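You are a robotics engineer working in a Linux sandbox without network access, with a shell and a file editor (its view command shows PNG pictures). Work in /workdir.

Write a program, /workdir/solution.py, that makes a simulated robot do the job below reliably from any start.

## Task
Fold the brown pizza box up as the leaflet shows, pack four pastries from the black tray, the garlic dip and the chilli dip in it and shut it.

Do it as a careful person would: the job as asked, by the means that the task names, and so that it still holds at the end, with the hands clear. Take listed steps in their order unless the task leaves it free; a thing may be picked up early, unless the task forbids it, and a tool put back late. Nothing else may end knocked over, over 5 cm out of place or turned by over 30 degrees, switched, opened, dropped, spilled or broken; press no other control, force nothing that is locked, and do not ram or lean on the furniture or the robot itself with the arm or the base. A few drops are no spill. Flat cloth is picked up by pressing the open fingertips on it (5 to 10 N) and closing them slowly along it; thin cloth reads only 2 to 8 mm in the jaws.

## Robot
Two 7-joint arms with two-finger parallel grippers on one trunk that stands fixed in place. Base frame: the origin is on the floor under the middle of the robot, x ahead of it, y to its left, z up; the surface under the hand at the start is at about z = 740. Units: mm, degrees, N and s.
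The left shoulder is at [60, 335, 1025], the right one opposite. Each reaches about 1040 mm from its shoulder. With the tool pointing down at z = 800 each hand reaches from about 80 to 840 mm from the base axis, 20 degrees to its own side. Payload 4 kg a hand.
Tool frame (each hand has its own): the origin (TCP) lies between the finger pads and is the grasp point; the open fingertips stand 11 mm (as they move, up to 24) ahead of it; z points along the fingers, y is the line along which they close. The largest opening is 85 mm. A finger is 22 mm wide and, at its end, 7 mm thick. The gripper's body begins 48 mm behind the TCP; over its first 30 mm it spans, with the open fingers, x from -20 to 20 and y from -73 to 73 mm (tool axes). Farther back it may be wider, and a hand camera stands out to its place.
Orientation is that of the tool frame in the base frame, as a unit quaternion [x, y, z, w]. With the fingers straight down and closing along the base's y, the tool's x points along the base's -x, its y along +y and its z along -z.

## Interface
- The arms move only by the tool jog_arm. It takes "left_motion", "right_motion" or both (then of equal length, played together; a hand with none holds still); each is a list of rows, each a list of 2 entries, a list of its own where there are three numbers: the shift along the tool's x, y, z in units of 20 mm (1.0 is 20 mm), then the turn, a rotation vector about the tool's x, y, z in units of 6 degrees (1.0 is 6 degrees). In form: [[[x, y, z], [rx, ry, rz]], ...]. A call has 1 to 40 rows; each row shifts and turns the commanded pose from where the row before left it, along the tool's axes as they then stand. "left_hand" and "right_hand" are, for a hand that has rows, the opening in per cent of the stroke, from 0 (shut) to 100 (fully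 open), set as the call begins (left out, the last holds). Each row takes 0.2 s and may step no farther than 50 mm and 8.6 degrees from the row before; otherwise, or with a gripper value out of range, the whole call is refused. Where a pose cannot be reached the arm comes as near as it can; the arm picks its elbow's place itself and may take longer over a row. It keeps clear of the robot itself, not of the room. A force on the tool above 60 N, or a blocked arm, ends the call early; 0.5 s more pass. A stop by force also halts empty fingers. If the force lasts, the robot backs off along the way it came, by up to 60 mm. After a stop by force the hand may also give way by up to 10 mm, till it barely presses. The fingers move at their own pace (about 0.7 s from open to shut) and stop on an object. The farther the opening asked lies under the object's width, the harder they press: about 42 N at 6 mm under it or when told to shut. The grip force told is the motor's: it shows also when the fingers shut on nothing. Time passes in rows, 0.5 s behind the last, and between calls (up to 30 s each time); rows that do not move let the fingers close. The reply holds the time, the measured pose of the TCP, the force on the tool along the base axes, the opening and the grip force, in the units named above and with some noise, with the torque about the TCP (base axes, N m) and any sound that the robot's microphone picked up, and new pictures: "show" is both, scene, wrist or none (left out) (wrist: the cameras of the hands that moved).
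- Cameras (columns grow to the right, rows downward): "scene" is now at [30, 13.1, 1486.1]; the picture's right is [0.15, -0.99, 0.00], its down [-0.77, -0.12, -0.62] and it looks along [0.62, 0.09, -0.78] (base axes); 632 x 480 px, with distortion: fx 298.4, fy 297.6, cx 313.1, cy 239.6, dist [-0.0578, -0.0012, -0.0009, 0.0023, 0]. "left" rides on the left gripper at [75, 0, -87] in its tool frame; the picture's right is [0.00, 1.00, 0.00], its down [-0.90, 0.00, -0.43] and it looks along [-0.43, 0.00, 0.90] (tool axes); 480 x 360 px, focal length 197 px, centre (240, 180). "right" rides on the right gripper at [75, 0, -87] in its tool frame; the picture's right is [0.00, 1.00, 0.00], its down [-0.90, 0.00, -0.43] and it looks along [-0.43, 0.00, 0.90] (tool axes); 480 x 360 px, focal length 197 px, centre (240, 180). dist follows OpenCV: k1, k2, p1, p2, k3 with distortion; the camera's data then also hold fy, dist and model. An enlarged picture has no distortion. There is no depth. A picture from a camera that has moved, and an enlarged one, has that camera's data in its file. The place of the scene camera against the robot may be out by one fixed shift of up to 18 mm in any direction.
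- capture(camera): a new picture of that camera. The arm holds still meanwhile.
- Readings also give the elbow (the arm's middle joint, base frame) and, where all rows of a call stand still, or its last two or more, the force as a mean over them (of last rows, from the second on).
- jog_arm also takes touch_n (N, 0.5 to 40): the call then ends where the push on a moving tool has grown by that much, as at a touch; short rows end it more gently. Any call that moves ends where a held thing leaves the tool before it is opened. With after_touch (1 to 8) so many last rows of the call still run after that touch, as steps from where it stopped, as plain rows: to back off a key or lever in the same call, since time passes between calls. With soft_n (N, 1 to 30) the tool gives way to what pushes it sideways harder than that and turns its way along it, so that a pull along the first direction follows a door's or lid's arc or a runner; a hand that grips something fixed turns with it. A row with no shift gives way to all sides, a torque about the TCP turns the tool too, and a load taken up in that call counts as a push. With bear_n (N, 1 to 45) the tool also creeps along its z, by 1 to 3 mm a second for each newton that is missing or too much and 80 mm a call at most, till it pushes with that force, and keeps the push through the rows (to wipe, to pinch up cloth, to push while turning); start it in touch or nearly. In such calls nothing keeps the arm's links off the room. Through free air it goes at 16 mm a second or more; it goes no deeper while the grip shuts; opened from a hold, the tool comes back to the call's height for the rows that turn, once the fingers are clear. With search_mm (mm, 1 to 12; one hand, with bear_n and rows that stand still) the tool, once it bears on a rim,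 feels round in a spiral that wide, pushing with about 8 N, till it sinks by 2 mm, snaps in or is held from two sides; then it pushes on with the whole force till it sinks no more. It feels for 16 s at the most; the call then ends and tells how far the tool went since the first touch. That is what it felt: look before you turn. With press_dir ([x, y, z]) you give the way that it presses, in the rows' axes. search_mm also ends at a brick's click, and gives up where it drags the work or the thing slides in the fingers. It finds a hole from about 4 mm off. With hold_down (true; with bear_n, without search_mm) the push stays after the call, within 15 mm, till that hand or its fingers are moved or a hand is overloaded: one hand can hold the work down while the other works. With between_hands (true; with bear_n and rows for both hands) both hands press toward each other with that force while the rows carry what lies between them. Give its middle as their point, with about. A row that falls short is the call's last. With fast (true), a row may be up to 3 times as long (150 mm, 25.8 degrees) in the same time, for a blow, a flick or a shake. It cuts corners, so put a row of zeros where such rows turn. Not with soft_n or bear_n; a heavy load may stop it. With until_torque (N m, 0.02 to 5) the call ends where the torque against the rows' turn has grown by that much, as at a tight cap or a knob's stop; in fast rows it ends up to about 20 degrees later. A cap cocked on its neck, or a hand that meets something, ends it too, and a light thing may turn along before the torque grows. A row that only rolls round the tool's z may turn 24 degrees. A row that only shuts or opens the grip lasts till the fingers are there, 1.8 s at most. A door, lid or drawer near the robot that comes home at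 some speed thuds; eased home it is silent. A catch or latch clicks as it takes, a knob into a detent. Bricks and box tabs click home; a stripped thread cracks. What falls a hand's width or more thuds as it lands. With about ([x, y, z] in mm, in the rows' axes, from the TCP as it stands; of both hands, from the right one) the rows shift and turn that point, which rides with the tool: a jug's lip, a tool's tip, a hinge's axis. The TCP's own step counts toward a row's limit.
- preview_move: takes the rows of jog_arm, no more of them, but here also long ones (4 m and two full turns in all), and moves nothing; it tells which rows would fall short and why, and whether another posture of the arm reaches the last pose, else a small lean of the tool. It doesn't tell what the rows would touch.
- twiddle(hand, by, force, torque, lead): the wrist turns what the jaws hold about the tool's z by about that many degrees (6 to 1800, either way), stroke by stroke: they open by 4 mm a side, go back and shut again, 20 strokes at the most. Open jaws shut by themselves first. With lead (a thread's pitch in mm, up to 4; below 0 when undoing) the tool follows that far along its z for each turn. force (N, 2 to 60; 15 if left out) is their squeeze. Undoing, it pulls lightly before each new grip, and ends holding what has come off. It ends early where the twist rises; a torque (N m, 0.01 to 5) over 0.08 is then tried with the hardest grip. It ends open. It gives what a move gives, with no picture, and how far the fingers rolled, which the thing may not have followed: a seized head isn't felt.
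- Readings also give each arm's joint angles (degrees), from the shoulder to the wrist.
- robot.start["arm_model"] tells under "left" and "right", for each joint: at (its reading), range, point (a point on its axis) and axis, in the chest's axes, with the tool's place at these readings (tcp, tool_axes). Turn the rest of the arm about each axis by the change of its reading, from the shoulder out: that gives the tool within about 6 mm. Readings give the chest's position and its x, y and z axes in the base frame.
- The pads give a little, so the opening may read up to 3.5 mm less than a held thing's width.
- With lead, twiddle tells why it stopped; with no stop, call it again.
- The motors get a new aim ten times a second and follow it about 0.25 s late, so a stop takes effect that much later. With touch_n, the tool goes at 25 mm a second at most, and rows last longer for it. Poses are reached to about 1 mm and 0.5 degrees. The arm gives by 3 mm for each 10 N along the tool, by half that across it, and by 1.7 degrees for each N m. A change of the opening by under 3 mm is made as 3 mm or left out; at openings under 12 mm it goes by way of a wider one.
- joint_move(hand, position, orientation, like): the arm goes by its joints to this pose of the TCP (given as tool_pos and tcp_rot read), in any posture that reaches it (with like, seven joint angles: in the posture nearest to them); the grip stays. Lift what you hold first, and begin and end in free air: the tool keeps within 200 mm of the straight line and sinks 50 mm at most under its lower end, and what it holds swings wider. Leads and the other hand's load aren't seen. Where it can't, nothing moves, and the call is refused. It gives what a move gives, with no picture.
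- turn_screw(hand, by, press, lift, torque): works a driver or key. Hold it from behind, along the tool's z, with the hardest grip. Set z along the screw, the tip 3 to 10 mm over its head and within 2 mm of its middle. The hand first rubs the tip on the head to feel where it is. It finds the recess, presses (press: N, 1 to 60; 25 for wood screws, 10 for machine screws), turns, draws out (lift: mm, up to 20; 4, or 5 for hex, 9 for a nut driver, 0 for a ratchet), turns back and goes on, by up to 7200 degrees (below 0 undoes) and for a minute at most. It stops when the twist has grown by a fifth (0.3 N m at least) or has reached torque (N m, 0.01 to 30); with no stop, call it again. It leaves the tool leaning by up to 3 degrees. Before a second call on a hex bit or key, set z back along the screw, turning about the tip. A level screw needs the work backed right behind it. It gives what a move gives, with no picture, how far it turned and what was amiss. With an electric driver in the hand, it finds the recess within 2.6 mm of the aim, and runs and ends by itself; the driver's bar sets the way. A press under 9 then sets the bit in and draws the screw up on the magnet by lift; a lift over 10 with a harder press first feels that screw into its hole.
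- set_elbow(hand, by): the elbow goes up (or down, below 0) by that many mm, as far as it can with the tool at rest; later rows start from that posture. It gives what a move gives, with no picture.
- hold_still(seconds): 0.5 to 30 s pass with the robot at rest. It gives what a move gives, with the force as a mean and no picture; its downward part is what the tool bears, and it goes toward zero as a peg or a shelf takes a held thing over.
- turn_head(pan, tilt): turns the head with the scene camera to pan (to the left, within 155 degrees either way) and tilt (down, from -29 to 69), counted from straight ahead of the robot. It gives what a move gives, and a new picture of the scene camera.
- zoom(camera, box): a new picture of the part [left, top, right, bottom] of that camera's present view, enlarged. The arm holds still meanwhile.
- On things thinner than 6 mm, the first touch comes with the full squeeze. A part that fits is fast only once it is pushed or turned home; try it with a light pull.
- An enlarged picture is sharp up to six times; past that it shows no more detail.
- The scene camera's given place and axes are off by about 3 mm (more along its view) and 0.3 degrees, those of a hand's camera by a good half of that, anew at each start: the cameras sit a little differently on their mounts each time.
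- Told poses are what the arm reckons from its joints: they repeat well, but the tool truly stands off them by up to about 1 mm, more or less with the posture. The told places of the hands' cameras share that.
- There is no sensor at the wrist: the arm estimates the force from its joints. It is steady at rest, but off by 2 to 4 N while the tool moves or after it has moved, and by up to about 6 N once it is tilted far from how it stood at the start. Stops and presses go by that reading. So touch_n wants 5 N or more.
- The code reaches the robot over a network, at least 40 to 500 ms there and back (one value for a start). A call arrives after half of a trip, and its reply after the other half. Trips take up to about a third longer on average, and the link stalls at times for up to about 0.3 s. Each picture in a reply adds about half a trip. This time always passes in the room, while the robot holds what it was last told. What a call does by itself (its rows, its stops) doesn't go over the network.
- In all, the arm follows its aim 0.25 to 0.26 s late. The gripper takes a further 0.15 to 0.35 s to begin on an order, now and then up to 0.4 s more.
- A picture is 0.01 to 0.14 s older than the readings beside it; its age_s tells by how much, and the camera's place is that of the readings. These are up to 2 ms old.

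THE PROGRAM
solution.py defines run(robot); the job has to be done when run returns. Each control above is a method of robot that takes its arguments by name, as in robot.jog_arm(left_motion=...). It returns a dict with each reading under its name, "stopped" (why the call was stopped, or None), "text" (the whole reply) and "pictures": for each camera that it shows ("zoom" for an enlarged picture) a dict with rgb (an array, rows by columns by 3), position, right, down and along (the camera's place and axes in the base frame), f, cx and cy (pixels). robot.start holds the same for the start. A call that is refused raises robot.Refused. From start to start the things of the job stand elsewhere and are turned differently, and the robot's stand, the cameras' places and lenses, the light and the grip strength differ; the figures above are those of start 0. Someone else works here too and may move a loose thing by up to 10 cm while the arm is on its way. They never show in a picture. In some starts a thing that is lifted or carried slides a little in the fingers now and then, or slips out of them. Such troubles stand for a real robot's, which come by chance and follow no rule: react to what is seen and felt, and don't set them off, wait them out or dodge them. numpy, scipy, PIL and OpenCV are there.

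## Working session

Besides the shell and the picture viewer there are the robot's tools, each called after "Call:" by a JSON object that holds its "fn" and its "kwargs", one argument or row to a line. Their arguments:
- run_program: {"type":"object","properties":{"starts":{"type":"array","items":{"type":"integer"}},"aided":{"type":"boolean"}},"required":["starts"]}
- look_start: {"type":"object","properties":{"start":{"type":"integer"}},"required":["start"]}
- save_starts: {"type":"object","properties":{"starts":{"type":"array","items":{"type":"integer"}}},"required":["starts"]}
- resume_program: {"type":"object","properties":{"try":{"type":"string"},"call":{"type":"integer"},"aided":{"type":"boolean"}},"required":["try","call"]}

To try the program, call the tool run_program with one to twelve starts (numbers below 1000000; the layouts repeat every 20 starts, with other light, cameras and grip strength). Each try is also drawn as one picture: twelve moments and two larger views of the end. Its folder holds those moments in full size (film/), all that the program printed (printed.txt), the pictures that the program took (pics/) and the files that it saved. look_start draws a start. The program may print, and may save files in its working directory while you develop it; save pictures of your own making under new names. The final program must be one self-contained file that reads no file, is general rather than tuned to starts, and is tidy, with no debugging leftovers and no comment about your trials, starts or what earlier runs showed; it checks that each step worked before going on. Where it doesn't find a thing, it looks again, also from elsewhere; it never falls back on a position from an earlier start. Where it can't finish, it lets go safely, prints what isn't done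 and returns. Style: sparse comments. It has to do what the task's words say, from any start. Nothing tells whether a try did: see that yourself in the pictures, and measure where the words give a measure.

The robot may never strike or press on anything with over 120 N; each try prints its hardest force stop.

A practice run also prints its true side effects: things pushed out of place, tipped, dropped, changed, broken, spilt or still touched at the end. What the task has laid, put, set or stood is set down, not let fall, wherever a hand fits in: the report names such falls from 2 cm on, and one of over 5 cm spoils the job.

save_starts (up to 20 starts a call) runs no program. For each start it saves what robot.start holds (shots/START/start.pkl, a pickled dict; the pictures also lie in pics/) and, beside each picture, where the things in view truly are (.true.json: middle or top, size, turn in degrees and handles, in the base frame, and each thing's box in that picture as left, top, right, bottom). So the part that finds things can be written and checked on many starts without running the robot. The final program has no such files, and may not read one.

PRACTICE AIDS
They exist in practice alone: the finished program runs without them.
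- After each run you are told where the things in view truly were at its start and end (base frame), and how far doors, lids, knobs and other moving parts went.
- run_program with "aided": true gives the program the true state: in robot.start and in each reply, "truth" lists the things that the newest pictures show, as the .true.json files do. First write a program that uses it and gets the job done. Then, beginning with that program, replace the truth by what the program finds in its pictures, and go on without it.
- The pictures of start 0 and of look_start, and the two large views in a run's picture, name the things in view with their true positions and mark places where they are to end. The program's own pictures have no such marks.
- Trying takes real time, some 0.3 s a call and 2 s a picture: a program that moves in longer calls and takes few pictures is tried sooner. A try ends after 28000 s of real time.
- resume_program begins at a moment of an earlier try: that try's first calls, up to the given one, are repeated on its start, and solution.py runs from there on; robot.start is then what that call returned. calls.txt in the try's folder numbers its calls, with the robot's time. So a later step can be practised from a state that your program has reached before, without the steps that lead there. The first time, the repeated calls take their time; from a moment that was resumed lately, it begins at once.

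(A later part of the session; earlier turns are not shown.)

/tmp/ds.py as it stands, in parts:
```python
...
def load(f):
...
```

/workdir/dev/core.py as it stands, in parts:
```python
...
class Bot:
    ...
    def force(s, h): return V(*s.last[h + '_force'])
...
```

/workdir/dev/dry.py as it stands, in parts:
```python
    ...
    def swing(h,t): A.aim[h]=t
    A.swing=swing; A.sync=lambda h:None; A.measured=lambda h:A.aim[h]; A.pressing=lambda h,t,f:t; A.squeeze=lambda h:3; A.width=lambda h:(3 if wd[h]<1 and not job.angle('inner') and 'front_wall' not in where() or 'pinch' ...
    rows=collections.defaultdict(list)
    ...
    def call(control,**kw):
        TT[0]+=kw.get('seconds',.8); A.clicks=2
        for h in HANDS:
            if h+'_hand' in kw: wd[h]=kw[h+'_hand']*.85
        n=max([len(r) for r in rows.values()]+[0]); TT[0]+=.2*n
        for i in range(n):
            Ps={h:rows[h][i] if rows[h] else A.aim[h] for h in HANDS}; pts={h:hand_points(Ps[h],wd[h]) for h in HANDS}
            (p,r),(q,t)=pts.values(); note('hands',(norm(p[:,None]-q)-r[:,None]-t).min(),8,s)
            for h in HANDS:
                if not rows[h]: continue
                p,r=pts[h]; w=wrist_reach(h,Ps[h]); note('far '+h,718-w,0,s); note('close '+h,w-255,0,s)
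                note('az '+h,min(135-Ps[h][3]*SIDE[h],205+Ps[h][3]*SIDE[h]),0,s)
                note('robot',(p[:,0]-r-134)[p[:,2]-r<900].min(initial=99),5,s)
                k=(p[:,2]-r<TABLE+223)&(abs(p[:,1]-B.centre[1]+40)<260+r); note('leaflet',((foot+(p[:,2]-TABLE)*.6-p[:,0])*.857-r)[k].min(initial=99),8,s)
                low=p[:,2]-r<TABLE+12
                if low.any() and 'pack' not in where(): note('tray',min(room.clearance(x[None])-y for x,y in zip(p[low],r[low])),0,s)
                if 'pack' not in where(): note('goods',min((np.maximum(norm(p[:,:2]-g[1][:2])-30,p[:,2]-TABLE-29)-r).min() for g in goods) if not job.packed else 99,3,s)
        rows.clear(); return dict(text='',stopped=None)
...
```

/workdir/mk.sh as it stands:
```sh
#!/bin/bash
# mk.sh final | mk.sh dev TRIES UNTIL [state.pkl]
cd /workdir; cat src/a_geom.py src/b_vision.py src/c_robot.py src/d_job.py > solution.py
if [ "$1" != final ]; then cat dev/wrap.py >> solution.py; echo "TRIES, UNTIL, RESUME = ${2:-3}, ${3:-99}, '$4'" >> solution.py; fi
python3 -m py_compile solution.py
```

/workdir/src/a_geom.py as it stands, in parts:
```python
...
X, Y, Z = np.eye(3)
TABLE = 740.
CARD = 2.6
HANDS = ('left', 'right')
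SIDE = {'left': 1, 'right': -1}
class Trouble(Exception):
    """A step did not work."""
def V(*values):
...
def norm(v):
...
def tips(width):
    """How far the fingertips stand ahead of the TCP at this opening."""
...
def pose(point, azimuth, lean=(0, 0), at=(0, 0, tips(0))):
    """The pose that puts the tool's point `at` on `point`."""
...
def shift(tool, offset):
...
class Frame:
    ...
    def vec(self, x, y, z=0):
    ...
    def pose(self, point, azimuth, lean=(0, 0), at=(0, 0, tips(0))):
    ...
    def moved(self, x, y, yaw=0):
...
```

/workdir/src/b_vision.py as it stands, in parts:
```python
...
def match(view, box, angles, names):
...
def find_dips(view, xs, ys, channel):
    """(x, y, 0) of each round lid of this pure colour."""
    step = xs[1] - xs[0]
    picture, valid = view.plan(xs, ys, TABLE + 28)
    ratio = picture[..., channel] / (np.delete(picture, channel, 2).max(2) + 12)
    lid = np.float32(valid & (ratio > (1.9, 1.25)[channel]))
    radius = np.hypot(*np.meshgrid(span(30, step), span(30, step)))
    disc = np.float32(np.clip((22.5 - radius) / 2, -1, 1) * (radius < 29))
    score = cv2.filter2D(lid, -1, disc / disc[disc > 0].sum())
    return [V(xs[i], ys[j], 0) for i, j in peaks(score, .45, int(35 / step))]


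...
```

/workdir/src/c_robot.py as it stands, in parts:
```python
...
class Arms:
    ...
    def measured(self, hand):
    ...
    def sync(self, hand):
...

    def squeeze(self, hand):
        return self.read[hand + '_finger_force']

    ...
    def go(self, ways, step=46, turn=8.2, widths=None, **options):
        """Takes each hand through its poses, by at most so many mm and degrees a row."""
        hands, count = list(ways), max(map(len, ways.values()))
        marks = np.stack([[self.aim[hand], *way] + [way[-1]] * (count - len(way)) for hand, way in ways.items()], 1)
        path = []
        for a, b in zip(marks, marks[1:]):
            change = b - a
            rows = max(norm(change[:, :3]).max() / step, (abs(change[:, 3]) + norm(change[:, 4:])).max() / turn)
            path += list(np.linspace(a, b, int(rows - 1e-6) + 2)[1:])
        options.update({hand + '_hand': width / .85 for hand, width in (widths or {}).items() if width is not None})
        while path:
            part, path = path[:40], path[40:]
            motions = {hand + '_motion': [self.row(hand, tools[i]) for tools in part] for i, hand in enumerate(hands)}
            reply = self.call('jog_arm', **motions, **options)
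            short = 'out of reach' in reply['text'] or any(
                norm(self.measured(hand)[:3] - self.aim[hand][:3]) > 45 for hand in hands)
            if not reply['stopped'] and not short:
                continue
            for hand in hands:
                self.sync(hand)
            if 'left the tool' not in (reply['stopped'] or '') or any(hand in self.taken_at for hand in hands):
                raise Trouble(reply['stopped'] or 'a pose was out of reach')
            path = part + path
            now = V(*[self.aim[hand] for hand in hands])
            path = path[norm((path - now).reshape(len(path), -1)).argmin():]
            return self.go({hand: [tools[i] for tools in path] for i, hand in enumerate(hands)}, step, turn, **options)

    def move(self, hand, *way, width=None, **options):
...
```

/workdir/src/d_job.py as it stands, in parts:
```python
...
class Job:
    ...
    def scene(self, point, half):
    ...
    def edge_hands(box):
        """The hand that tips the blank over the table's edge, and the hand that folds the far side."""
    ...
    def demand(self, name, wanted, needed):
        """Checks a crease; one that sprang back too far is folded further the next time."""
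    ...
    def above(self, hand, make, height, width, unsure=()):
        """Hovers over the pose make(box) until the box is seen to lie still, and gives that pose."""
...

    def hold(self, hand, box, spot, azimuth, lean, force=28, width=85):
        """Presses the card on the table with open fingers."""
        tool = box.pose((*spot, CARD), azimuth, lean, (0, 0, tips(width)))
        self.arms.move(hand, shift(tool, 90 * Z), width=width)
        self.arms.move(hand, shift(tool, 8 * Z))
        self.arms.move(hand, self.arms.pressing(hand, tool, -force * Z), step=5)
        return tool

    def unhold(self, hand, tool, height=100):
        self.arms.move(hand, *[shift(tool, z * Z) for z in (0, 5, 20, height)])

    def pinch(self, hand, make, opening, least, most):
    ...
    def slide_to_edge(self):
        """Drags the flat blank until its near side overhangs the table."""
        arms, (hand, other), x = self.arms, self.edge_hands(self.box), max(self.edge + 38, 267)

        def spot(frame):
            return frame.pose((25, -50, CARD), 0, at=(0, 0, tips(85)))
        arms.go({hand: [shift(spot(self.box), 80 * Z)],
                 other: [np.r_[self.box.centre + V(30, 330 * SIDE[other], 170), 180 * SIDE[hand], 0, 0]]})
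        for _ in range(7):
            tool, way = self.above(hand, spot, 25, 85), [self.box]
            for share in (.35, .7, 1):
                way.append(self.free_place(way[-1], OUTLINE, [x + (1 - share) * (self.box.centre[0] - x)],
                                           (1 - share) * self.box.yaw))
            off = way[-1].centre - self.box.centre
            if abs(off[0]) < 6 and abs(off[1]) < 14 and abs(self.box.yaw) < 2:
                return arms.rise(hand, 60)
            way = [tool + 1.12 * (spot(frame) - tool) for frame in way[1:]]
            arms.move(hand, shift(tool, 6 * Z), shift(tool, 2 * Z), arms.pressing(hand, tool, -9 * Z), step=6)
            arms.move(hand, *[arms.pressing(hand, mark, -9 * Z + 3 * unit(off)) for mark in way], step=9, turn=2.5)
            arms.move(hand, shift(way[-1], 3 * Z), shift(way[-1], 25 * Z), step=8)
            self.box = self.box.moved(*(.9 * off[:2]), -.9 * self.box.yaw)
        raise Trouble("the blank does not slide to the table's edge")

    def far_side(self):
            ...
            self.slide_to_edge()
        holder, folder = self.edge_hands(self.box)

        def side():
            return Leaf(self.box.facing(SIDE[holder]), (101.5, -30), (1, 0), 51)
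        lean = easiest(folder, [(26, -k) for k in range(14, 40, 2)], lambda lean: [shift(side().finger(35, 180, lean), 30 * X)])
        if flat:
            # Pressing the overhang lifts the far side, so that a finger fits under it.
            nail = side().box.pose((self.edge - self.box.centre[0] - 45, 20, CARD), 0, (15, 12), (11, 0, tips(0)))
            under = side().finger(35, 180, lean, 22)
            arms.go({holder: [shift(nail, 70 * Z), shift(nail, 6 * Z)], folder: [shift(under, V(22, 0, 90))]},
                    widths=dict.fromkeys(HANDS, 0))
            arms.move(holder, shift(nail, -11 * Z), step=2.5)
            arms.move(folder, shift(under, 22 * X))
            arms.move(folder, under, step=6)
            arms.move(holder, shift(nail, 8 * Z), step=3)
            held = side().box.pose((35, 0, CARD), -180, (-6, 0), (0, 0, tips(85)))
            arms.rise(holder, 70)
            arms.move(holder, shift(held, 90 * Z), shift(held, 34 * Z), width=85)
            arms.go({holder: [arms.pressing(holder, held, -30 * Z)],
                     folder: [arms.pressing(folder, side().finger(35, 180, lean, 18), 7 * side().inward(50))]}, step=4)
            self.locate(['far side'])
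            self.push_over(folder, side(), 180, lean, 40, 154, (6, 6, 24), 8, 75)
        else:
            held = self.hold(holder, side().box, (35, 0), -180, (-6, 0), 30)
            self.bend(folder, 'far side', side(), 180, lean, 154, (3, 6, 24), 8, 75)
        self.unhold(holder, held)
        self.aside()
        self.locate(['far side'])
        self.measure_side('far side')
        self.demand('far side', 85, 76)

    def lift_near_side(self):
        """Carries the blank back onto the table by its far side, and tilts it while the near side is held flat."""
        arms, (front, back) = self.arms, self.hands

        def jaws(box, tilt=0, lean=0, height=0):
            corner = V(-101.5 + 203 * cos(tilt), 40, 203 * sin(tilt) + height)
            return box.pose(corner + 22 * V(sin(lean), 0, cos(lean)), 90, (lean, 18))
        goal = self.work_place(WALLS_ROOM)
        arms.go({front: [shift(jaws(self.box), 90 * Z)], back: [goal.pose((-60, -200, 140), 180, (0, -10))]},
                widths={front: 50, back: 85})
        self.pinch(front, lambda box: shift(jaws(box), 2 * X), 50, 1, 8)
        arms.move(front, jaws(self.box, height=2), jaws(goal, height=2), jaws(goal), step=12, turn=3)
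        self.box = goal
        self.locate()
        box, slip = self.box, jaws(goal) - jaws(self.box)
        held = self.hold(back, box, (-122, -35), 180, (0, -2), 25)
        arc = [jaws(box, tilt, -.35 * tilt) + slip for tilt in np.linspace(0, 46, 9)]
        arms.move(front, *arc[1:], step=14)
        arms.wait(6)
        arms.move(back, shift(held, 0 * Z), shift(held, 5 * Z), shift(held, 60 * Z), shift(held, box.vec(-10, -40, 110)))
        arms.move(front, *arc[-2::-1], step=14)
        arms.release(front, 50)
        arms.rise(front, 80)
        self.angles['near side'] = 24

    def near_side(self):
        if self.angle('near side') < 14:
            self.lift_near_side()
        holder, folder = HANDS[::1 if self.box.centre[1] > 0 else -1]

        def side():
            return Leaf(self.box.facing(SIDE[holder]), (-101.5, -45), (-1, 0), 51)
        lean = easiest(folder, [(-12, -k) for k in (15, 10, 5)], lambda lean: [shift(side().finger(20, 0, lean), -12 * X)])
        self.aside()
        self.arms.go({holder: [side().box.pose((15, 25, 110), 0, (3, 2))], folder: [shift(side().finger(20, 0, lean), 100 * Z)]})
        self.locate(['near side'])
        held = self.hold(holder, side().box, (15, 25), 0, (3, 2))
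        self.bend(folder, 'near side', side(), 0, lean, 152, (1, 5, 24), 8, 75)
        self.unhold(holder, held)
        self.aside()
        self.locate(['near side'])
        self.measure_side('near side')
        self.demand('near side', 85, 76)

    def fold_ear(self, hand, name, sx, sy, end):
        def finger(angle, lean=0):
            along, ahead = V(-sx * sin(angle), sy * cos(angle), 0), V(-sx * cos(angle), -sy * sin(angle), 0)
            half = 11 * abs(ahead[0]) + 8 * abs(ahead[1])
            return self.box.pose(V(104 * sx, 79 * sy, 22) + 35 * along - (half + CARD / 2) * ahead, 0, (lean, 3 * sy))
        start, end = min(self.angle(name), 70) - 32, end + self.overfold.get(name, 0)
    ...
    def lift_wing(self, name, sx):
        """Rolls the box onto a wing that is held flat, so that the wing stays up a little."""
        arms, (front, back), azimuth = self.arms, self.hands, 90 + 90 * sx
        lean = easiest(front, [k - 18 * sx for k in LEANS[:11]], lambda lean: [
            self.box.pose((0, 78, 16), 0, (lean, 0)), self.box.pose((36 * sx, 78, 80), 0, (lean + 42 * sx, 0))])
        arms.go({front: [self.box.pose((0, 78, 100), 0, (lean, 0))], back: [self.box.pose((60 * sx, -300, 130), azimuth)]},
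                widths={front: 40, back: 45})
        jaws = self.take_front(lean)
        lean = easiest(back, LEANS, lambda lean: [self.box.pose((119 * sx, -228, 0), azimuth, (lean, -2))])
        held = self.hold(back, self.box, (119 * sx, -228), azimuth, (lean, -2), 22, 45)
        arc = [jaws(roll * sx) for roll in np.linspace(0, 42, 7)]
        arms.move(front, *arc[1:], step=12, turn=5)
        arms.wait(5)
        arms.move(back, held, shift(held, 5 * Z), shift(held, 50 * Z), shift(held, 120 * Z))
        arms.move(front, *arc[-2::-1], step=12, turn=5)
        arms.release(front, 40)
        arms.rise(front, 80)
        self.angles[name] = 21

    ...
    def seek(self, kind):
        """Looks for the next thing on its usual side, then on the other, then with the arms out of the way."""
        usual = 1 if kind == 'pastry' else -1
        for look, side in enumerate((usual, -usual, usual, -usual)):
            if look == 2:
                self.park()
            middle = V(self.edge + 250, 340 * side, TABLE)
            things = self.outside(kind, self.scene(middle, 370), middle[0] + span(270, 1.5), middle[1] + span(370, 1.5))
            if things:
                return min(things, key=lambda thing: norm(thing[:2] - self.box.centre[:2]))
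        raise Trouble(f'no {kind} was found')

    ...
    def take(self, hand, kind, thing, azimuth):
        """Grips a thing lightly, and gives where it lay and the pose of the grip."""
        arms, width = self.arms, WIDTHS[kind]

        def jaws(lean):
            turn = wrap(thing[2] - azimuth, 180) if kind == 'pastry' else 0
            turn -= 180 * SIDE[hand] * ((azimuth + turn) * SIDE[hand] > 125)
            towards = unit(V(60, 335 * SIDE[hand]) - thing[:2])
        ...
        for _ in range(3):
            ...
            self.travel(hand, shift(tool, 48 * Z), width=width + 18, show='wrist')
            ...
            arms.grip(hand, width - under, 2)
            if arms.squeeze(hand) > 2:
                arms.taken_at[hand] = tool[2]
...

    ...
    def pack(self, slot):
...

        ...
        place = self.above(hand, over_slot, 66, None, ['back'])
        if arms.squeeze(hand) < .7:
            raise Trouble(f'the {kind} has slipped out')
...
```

View /tmp/a.png

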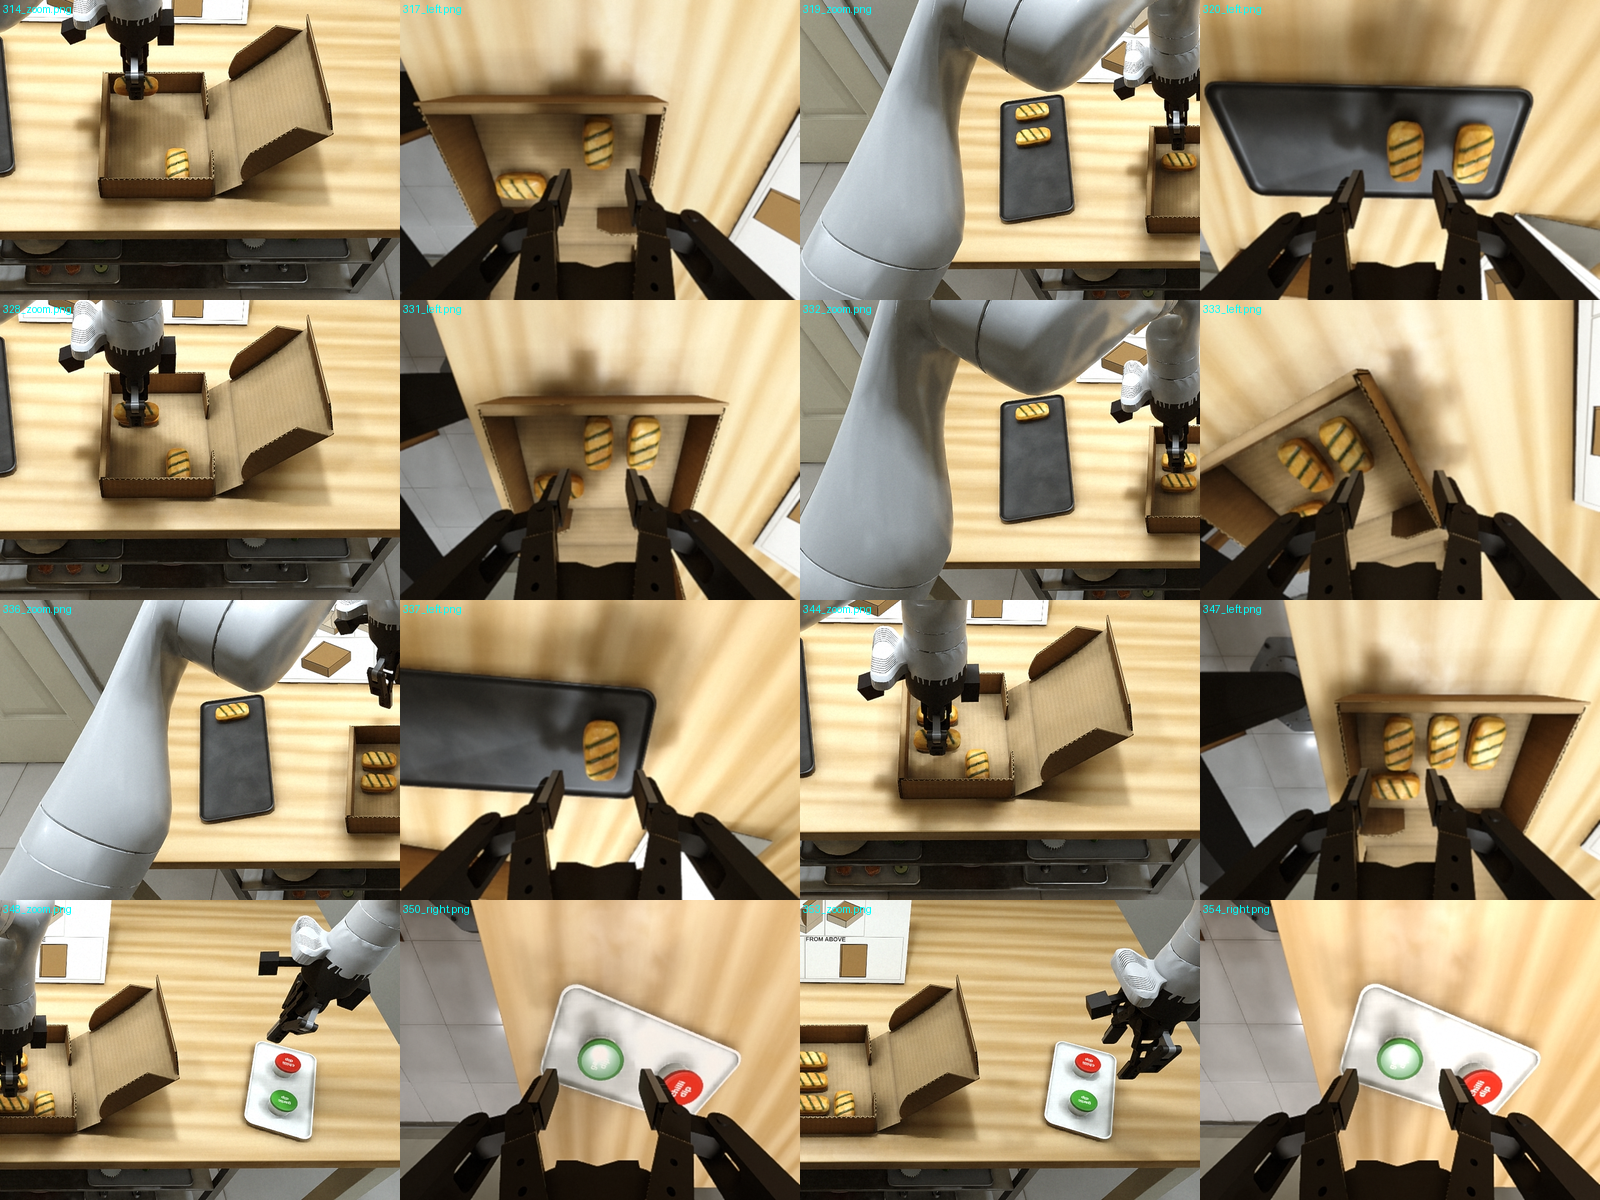

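```bash
cd /workdir && cat > dev/short.py <<'E'
import sys,re,glob
run=sorted(glob.glob(f'/workdir/runs/{sys.argv[1]}*'))[-1]; a,b=(int(sys.argv[2]),int(sys.argv[3])) if len(sys.argv)>3 else (0,9999); full=len(sys.argv)>4; n=0
for l in open(run+'/log.txt'):
    l=l.rstrip(); m=re.match(r'#(\d+) t=(\d+) (\w+) (\S*)(.*)',l)
    if m:
        n=int(m[1])
        if not a<=n<=b or m[3] in('zoom','hold_still') and '>>' not in l: continue
        out=[]
        for h,p,lag,F,w,g in re.findall(r'(l|r) p=\[(.*?)\] lag=\[(.*?)\] F=\[(.*?)\] w=(\S+) g=(\S+)',l):
            f=lambda s:','.join(f'{float(x):.0f}' for x in s.split()).replace('-0,','0,'); big=lambda s,t:sum(float(x)**2 for x in s.split())>t*t
            if full or big(lag,3) or big(F,5) or 0<float(w)<30: out.append(f"{h} "+(f'p={f(p)} ' if full else '')+f"lag={f(lag)} F={f(F)} w={w}"+(f' g={g}' if full else ''))
        if out or '>>' in l: print(f'#{n}','>'.join(m[4].split('>')[:2]),*out,l[l.index('>>'):][:110] if '>>' in l else '')
    elif a<=n<=b: print(re.sub(r' +',' ',l)[:170])
E
python3 dev/short.py 033_start11 40 250; python3 - <<'E'
import json,glob,collections
S=collections.defaultdict(list)
for f in glob.glob('/workdir/shots/*/**/*scene.true.json',recursive=True):
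    e=json.load(open(f)); e=e if isinstance(e,list) else e.get('things',e)
    for t in e:
        if t['name'] in('pastry','garlic dip','chilli dip','black tray','white tray','brown pizza box'): S[t['name']].append(tuple(t.get('size',())))
for k,v in S.items(): print(k,collections.Counter(v).most_common(8))
E
```

```text
 LOC [426.3 -34.1],0.0 moved=0 score=1.24 err=[0.3 0.9],0.0 tilt=0 Ls=92 Lfe=-32 Lbe=-29
#44 near_side:819>lift_near_side:802 l lag=-1,0,-0 F=0,-2,-0 w=2.9 
#45 near_side:819>lift_near_side:803 l lag=-1,0,-0 F=-2,0,2 w=2.9 
 LOC [550.8 -34.6],0.3 moved=1 score=0.89 err=[0.8 0.4],0.3 tilt=0 Ls=90 Lfe=-32 Lbe=-29
#47 near_side:819>lift_near_side:807 r lag=3,3,0 F=-2,0,-1 w=84.8 
#48 near_side:819>lift_near_side:807 r lag=3,2,-0 F=-1,0,2 w=84.8 
#49 near_side:819>lift_near_side:807 r lag=5,1,12 F=0,-3,26 w=86.3 
#50 near_side:819>lift_near_side:809 l lag=-1,1,-0 F=2,1,-2 w=3.6 
#52 near_side:819>lift_near_side:811 r lag=13,42,-89 F=-1,0,-0 w=84.8 >> stopped in row 3 (right hand): the held thing left the tool; the commanded pose is now the measured one
#54 near_side:819>lift_near_side:812 l lag=-2,0,-0 F=-1,-1,1 w=2.9 
#56 near_side:819>lift_near_side:814 l lag=-3,-1,-1 F=-1,-1,1 w=50.4 
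 LOC [548.8 -37.1],0.4 moved=3 score=0.52 err=[ 0.8 -1.1],0.4 tilt=0 Rs=24 Ls=89 Lfe=-32 Lbe=-29
#62 near_side:828>hold:692 r lag=4,0,18 F=-6,-4,29 w=86.3 
#63 near_side:829>bend:720 l lag=-3,-1,1 F=0,-1,-1 w=0.0 
#64 near_side:829>bend:721 l lag=-8,-4,10 F=-12,0,18 w=0.0 
#67 near_side:830>unhold:696 r lag=0,0,-78 F=-2,2,-1 w=84.8 >> stopped in row 4 (right hand): the held thing left the tool; the commanded pose is now the measured one
#69 near_side:831>aside:609 l lag=-3,-1,-0 F=0,-1,0 w=0.0 
 LOC [549.8 -33.9],0.0 moved=4 score=0.56 err=[0.8 1.1],0.0 tilt=0 Rfe=-34
 EST Rs=90 Ls=93 Rfe=-33 Lfe=-33 Rbe=-36 Lbe=-27 clicks 0 edge 399.0
=== 3 fold the ears from call 70
#71 ears:856 l lag=-3,-2,1 F=-1,0,-1 w=0.0 
 LOC [549.5 -33.9],0.1 moved=0 score=0.81 err=[0.5 1.1],0.1 tilt=0 Lfe=-32 Rbe=-34 Lbe=-29
#75 ears:859>hold:692 r lag=3,2,13 F=-1,2,24 w=85.5 
#76 ears:861>fold_ear:843 l lag=-3,-2,0 F=0,0,0 w=0.0 
#77 ears:861>fold_ear:844 l lag=2,12,2 F=2,15,4 w=0.0 
#79 ears:861>fold_ear:847 l lag=-3,-2,0 F=-1,-1,0 w=0.0 
#80 ears:861>fold_ear:843 l lag=-3,-1,1 F=-1,-1,1 w=0.0 
#81 ears:861>fold_ear:844 l lag=-4,11,0 F=-5,18,4 w=0.0 
#83 ears:861>fold_ear:847 l lag=-3,-2,1 F=1,0,0 w=0.0 
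 LOC [549.8 -35.4],0.3 moved=2 score=0.73 err=[0.8 0.6],0.3 tilt=0 Rfe=53 Lfe=54 Lbe=-29
#87 ears:859>hold:690 l lag=-3,-2,1 F=0,-1,0 w=84.8 
#88 ears:859>hold:691 l lag=-3,-1,2 F=0,0,-0 w=85.3 
#89 ears:859>hold:692 l lag=0,-3,14 F=-2,2,22 w=85.5 
#98 ears:863>unhold:696 l lag=-3,-1,1 F=-1,0,0 w=84.8 
#99 ears:864>aside:609 l lag=-3,-1,1 F=-1,-1,0 w=84.8 
 LOC [549. -35.4],0.1 moved=1 score=0.53 err=[0. 0.6],0.1 tilt=0 Rfe=53 Lfe=53
TROUBLE the far front ear stands at 54 degrees ['ears:869', 'demand:677']
 EST Rs=83 Ls=83 Rfe=54 Lfe=54 Rbe=87 Lbe=87 clicks 0 edge 399.0
#101  l lag=-3,-1,1 F=0,0,-1 w=84.8 
#102  l lag=-3,-1,1 F=-1,0,-0 w=84.8 
 LOC [549. -35.4],0.2 moved=0 score=0.92 err=[0. 0.6],0.1 tilt=0 Lfe=53 Rbe=85 Lbe=87
#109 ears:859>hold:692 r lag=2,1,13 F=0,0,26 w=85.5 
 LOC [548.8 -35.1],0.2 moved=1 score=0.84 err=[-0.2 0.9],0.2 tilt=0 Rfe=72 Lfe=76
 EST Rs=83 Ls=83 Rfe=72 Lfe=78 Rbe=87 Lbe=87 clicks 0 edge 399.0
=== 4 fold the front wall from call 120
 LOC [548.8 -35.1],0.2 moved=0 score=0.67 err=[-0.2 0.9],0.2 tilt=0 Rs=84 Rfe=72 Rbe=85
#125 front_wall:885>pinch:701 r lag=1,0,2 F=-1,0,1 w=2.9 
#126 front_wall:887 r lag=1,1,2 F=-1,0,-1 w=2.9 
#129 front_wall:890 r lag=0,1,1 F=1,0,2 w=2.9 
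#134 front_wall:893>hold:692 r lag=5,4,22 F=-2,0,34 w=85.5 
 LOC [552. -35.9],0.2 moved=3 score=0.39 err=[1. 1.1],0.2 tilt=0 Rs=87 Ls=83 Rbe=85 Lbe=87 fw=9 wt=5 iw=4
#142 front_wall:907 l lag=0,1,0 F=1,1,3 w=17.7 
#143 front_wall:911 l lag=0,1,0 F=-1,0,1 w=22.1 
#144 front_wall:907 l lag=-1,0,-0 F=0,0,-0 w=9.1 
 EST Rs=90 Ls=90 Rfe=90 Lfe=90 Rbe=87 Lbe=87 fw=90 wt=88 iw=92 clicks 0 edge 399.0
=== 5 lock the tabs from call 146
 LOC [551.5 -43.4],0.5 moved=8 score=0.69 err=[-0.5 0.6],0.5 tilt=0 Rs=90 Rfe=90 Lfe=90 fw=90 wt=76 iw=102
#150 lock_front:927 l lag=1,-1,14 F=-3,0,23 w=0.0 >> heard: click, click
#151 lock_front:928 l lag=-1,3,1 F=-1,0,0 w=0.0 
#153 lock_front:927 l lag=2,-1,17 F=-2,1,22 w=0.0 
#154 lock_front:928 l lag=-2,2,2 F=0,-2,0 w=0.0 
 EST Rs=90 Ls=90 Rfe=90 Lfe=90 Rbe=87 Lbe=87 fw=90 wt=88 iw=92 clicks 2 edge 399.0
=== 6 fold the near wing from call 155
 LOC [550. -41.6],0.7 moved=3 score=0.78 err=[0. 0.4],-0.3 tilt=0 Rs=90 Ls=90 Rfe=90 Lfe=90 fw=90 wt=85 iw=94
#160 wing:972>lift_wing:958 l lag=-2,2,-0 F=-1,-1,0 w=9.6 
#161 wing:972>lift_wing:958 l lag=-2,2,-0 F=0,-2,1 w=9.6 
 LOC [551. -20.6],0.2 moved=1 score=0.68 err=[0. 0.4],0.2 tilt=0 Rs=90 Ls=90 Rfe=90 Lfe=90 fw=90 wt=86 iw=95
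#165 wing:972>lift_wing:960 r lag=2,0,9 F=-1,-3,20 w=47.3 
#166 wing:972>lift_wing:962 l lag=-2,1,-0 F=1,-5,-3 w=9.6 
#168 wing:972>lift_wing:964 r lag=0,1,-68 F=1,-1,1 w=44.5 >> stopped in row 4 (right hand): the held thing left the tool; the commanded pose is now the measured one
#170 wing:972>lift_wing:965 l lag=-2,1,1 F=-2,0,1 w=9.6 
#173 wing:980 l lag=-1,3,3 F=0,0,1 w=0.0 
 LOC [551.2 -21.4],0.1 moved=1 score=0.49 err=[-0.8 0.6],0.1 tilt=0 Rs=90 Rbe=85 Rw=21
#177 wing:983>hold:692 r lag=5,1,20 F=-3,0,38 w=85.5 
#178 wing:984>bend:720 l lag=-2,0,3 F=1,-1,1 w=0.0 
#179 wing:984>bend:721 l lag=-3,-2,5 F=-4,-2,2 w=0.0 
#181 wing:984>bend:721 l lag=-2,1,3 F=1,0,-1 w=0.0 
 LOC [551.8 -21.6],0.2 moved=1 score=0.69 err=[-0.2 0.4],0.2 tilt=0 Rfe=90 Lfe=90 fw=90 wt=85 iw=94
 EST Rs=90 Ls=90 Rfe=90 Lfe=90 Rbe=87 Lbe=87 fw=90 wt=88 iw=92 Rw=91 clicks 2 edge 399.0
=== 7 fold the far wing from call 184
 LOC [551.8 -21.6],0.1 moved=0 score=0.75 err=[-0.2 0.4],0.1 tilt=0 Rs=90 Ls=90 Rfe=90 Lfe=90 fw=90 wt=85 iw=94
#189 wing:972>lift_wing:958 l lag=-2,1,1 F=0,-3,1 w=9.6 
#192 wing:972>lift_wing:960 r lag=3,-2,15 F=-4,0,19 w=47.3 
#193 wing:972>lift_wing:962 l lag=-3,2,2 F=-2,0,3 w=9.6 
#195 wing:972>lift_wing:964 r lag=1,-1,-78 F=1,-1,0 w=45.2 >> stopped in row 3 (right hand): the held thing left the tool; the commanded pose is now the measured one
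#197 wing:972>lift_wing:965 l lag=-2,1,2 F=1,-1,1 w=9.6 
#199 wing:972>lift_wing:967 l lag=-2,2,2 F=1,-2,0 w=40.3 
#200 wing:980 l lag=-3,1,6 F=-1,0,0 w=85.3 
 LOC [553. -21.1],0.3 moved=2 score=0.81 err=[0. 0.9],0.3 tilt=0 Rs=90 Rbe=85 Lbe=86 Rw=94 Lw=21
#202 wing:983>hold:690 l lag=-2,1,5 F=0,0,2 w=85.3 
#203 wing:983>hold:691 l lag=-2,1,3 F=0,-1,0 w=85.3 
#204 wing:983>hold:692 l lag=2,-5,31 F=-1,2,32 w=85.5 
#206 wing:984>bend:721 r lag=1,0,2 F=5,-1,4 w=0.0 
#209 wing:985>unhold:696 l lag=-3,1,5 F=0,-2,0 w=85.3 
#210 wing:986>aside:609 l lag=-2,2,-0 F=-1,0,2 w=85.3 
 LOC [553.2 -21.1],0.2 moved=0 score=0.78 err=[0.2 0.9],0.2 tilt=0 Rfe=90 Lfe=90 fw=90 wt=85 iw=94
 EST Rs=90 Ls=90 Rfe=90 Lfe=90 Rbe=87 Lbe=87 fw=90 wt=88 iw=92 Rw=91 Lw=98 clicks 2 edge 399.0
=== 8 fold the flap from call 211
#212 flap:998 l lag=-2,2,1 F=1,1,1 w=40.0 
#213 flap:999>take_front:936 l lag=-2,2,1 F=-2,0,2 w=40.0 
 LOC [553.5 -20.9],0.1 moved=1 score=0.75 err=[0.5 1.1],0.1 tilt=0 Rs=90 Rfe=90 Lfe=90 fw=90 wt=85 iw=94
#216 flap:999>take_front:936 l lag=-2,1,2 F=0,-1,0 w=9.6 
#217 flap:1001 l lag=-2,1,1 F=0,0,0 w=9.6 
#220 flap:1004 l lag=-2,1,2 F=-1,0,-0 w=9.6 
#222 flap:1006 l lag=-2,2,2 F=-1,-1,-0 w=40.3 
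#223 flap:1007>hold:690 l lag=-2,2,4 F=0,0,-0 w=85.3 
#224 flap:1007>hold:691 l lag=-2,1,4 F=0,0,-0 w=85.3 
#225 flap:1007>hold:692 l lag=3,-6,34 F=-1,1,32 w=86.1 
 LOC [553.8 -16.4],-0.3 moved=5 score=0.49 err=[-0.2 0.6],-0.3 tilt=1 Rbe=85 Lbe=86 flap=26 Rw=94 Lw=98
#227 flap:1010>push_over:709 r lag=1,-2,-0 F=-2,-6,-0 w=0.0 
#230 flap:1013>unhold:696 l lag=-3,2,4 F=-1,-2,1 w=85.3 
 LOC [553. -15.9],0.1 moved=2 score=0.74 err=[0. 0.1],0.1 tilt=0 Rfe=90 Lfe=90 fw=90 wt=85 iw=94 flap=57
 EST Rs=90 Ls=90 Rfe=90 Lfe=90 Rbe=87 Lbe=87 fw=90 wt=88 iw=92 flap=56 Rw=91 Lw=98 clicks 2 edge 399.0
=== 9 raise the back wall from call 232
#233 back_wall:1022 l lag=-3,2,2 F=0,-1,0 w=40.3 
#234 back_wall:1024>take_front:936 l lag=-3,1,1 F=-1,0,2 w=40.3 
 LOC [553.2 -15.9],0.1 moved=0 score=0.78 err=[0.2 0.1],0.1 tilt=0 Rs=90 Ls=90 Rfe=90 Lfe=90 fw=90 wt=85 iw=94 flap=57
#236 back_wall:1024>take_front:936 l lag=-2,1,2 F=0,-1,1 w=40.3 
#237 back_wall:1024>take_front:936 l lag=-3,1,2 F=-1,-1,0 w=9.6 
#238 back_wall:1027 l lag=-3,1,2 F=0,-2,0 w=9.6 
#241 back_wall:1030 l lag=-2,1,5 F=-1,1,8 w=9.6 
#245 back_wall:1037 l lag=-3,0,2 F=0,0,1 w=40.3 
#247 back_wall:1040>aside:609 l lag=-3,2,-1 F=0,0,-0 w=40.3 
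 LOC [553. -14.9],0.2 moved=1 score=0.33 err=[-1. 1.1],0.2 tilt=0 Rfe=90 Lfe=90 fw=90 wt=85 iw=94 flap=57
 EST Rs=90 Ls=90 Rfe=90 Lfe=90 Rbe=87 Lbe=87 fw=90 wt=88 iw=92 bw=40 lid=8 flap=56 Rw=91 Lw=98 clicks 2 edge 399.0
=== 10 pack a pastry from call 248
brown pizza box [((203.0, 163.0, 3.0), 20)]
pastry [((66.0, 36.0, 23.0), 80)]
garlic dip [((44.0, 44.0, 25.0), 20)]
chilli dip [((44.0, 44.0, 25.0), 20)]
black tray [((130.0, 300.0, 11.0), 17)]
```

```bash
cd /workdir && python3 - <<'E'
def sub(p, *pairs):
    s=open(p).read()
    for a,b in pairs:
        assert s.count(a)==1,(s.count(a),a)
        s=s.replace(a,b)
    open(p,'w').write(s)
open('/workdir/dev/ed.py','w').write('''def sub(p, *pairs):
    p = '/workdir/src/' + p + '.py'; s=open(p).read()
    for a,b in pairs:
        assert s.count(a)==1,(s.count(a),a)
        s=s.replace(a,b)
    open(p,'w').write(s)
''')
sub('src/a_geom.py',("TABLE = 740.\n","TABLE = 740.\nPLATE = 163.  # The front edge of the robot's own plate, which is level with the table.\n"))
sub('src/b_vision.py',("""    ratio = picture[..., channel] / (np.delete(picture, channel, 2).max(2) + 12)
    lid = np.float32(valid & (ratio > (1.9, 1.25)[channel]))
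""","""    ratio = picture[..., channel] / (np.delete(picture, channel, 2).max(2) + 12)
    coloured, lid = np.uint8(valid & (ratio > (1.8, 1.1)[channel])), np.zeros(valid.shape, np.float32)
    for outline in cv2.findContours(coloured, cv2.RETR_EXTERNAL, cv2.CHAIN_APPROX_SIMPLE)[0]:
        cv2.fillConvexPoly(lid, cv2.convexHull(outline), 1)
"""),('"""(x, y, 0) of each round lid of this pure colour."""','"""(x, y, 0) of each round lid of this pure colour; its print and glare are filled in."""'))
sub('src/c_robot.py',("""    def squeeze(self, hand):""","""    def force(self, hand):
        return norm(V(*self.read[hand + '_force']))

    def lag(self, hand):
        return norm(self.measured(hand)[:3] - self.aim[hand][:3])

    def squeeze(self, hand):"""),
("""            short = 'out of reach' in reply['text'] or any(
                norm(self.measured(hand)[:3] - self.aim[hand][:3]) > 45 for hand in hands)
            if not reply['stopped'] and not short:
                continue
            for hand in hands:
                self.sync(hand)
""","""            short = 'out of reach' in reply['text'] or any(self.lag(hand) > 8 + 1.1 * self.force(hand) for hand in hands)
            for hand in hands:
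                free = self.aim[hand][2] > TABLE + 90 and self.force(hand) < 4.5 and hand not in self.taken_at
                if reply['stopped'] or short or free and self.lag(hand) > 2.3:
                    self.sync(hand)
            if not reply['stopped'] and not short:
                continue
"""))
sub('src/d_job.py',
("force=28, width=85):","force=28, width=80):"),
("""        self.arms.move(hand, *[shift(tool, z * Z) for z in (0, 5, 20, height)])
""","""        self.arms.move(hand, tool, shift(tool, 3 * Z), *[shift(tool, z * Z) for z in (6, 20, height)],
                       width=min(85, self.arms.width(hand) + 4))
"""),
("""        arms, (hand, other), x = self.arms, self.edge_hands(self.box), max(self.edge + 38, 267)
""","""        arms, (hand, other), gap = self.arms, self.edge_hands(self.box), self.edge - PLATE
        x, slack = 153 + max(self.edge - 115, PLATE + .17 * gap), np.clip(.11 * gap, 3.5, 7)
"""),
("at=(0, 0, tips(85)))\n        arms.go","at=(0, 0, tips(80)))\n        arms.go"),
("self.above(hand, spot, 25, 85)","self.above(hand, spot, 25, 80)"),
("if abs(off[0]) < 6 and abs(off[1]) < 14 and abs(self.box.yaw) < 2:","if abs(off[0]) < slack and abs(off[1]) < 14 and abs(self.box.yaw) < .3 * slack:"),
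("shift(way[-1], 25 * Z), step=8)\n            self.box = self.box.moved(*(.9 * off[:2]), -.9 * self.box.yaw)","shift(way[-1], 25 * Z), step=8, width=85)\n            self.box = self.box.moved(*off[:2], -self.box.yaw)"),
("1.12 * (spot(frame) - tool)","1.1 * (spot(frame) - tool)"),
("""            nail = side().box.pose((self.edge - self.box.centre[0] - 45, 20, CARD), 0, (15, 12), (11, 0, tips(0)))
""","""            lever = min(45, self.edge - PLATE - 17)
            nail = side().box.pose((self.edge - lever - self.box.centre[0], 20, CARD), -90, (15, 10), (-11, -7, tips(0)))
"""),
("""            arms.move(holder, shift(nail, -11 * Z), step=2.5)
""","""            arms.move(holder, shift(nail, -(4.4 + .15 * lever) * Z), step=2.5)
            if arms.force(holder) > 11:
                raise Trouble('the blank does not tip')
"""),
("""            arms.move(folder, under, step=6)
""","""            arms.move(folder, under, step=6)
            if arms.force(folder) > 9:
                raise Trouble('the finger does not get under the far side')
"""),
("held = side().box.pose((35, 0, CARD), -180, (-6, 0), (0, 0, tips(85)))","held = side().box.pose((35, 0, CARD), -180, (-6, 0), (0, 0, tips(80)))"),
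("shift(held, 34 * Z), width=85)","shift(held, 34 * Z), width=80)"),
("180, lean, 40, 154,","180, lean, 40, 150,"),("180, lean, 154,","180, lean, 150,"),("0, lean, 152,","0, lean, 149,"),
("self.demand('far side', 85, 76)","self.demand('far side', 83, 76)"),("self.demand('near side', 85, 76)","self.demand('near side', 83, 76)"),
("""        arms.move(back, shift(held, 0 * Z), shift(held, 5 * Z), shift(held, 60 * Z), shift(held, box.vec(-10, -40, 110)))
""","""        self.unhold(back, held, 60)
        arms.move(back, shift(held, box.vec(-10, -40, 110)))
"""),
("""        arms.move(back, held, shift(held, 5 * Z), shift(held, 50 * Z), shift(held, 120 * Z))
""","""        self.unhold(back, held, 120)
"""),
("""            return self.box.pose(V(104 * sx, 79 * sy, 22) + 35""","""            return self.box.pose(V(104 * sx, 79 * sy, np.interp(angle, (55, 100), (18, 26))) + 35"""),
("""            if arms.squeeze(hand) > 2:""","""            if arms.squeeze(hand) > 1:"""),
("if arms.squeeze(hand) < .7:","if arms.squeeze(hand) < .5:"),
("""                return min(things, key=lambda thing: norm(thing[:2] - self.box.centre[:2]))""",
"""                distances = norm(V(*things)[:, :2] - self.box.centre[:2])
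                return things[(distances + 1000 * (distances < 150)).argmin()]"""),
)
E
sed -i "s/A.squeeze=lambda h:3;/A.squeeze=lambda h:3; A.force=lambda h:0;/; s/note('robot',(p\[:,0\]-r-134)\[p\[:,2\]-r<900\].min(initial=99),5,s)/note('robot',(p[:,0]-r-PLATE)[p[:,2]-r<745].min(initial=99),2,s)/" dev/dry.py; python3 dev/dry.py | tail -n +21; ./mk.sh dev 2
```

```text
close left wing:990>lift_wing:980 n 1 [(4, -1)]
goods front_wall:906 n 1 [(4, 3)]
goods front_wall:907 n 1 [(4, 1)]
goods front_wall:913 n 1 [(4, 1)]
robot far_side:785 n 1 [(9, -1)]
robot far_side:792 n 1 [(9, -1)]
room far_side:772>slide_to_edge:755>above:693 n 3 [(14, -22), (0, -15), (7, -5)]
```

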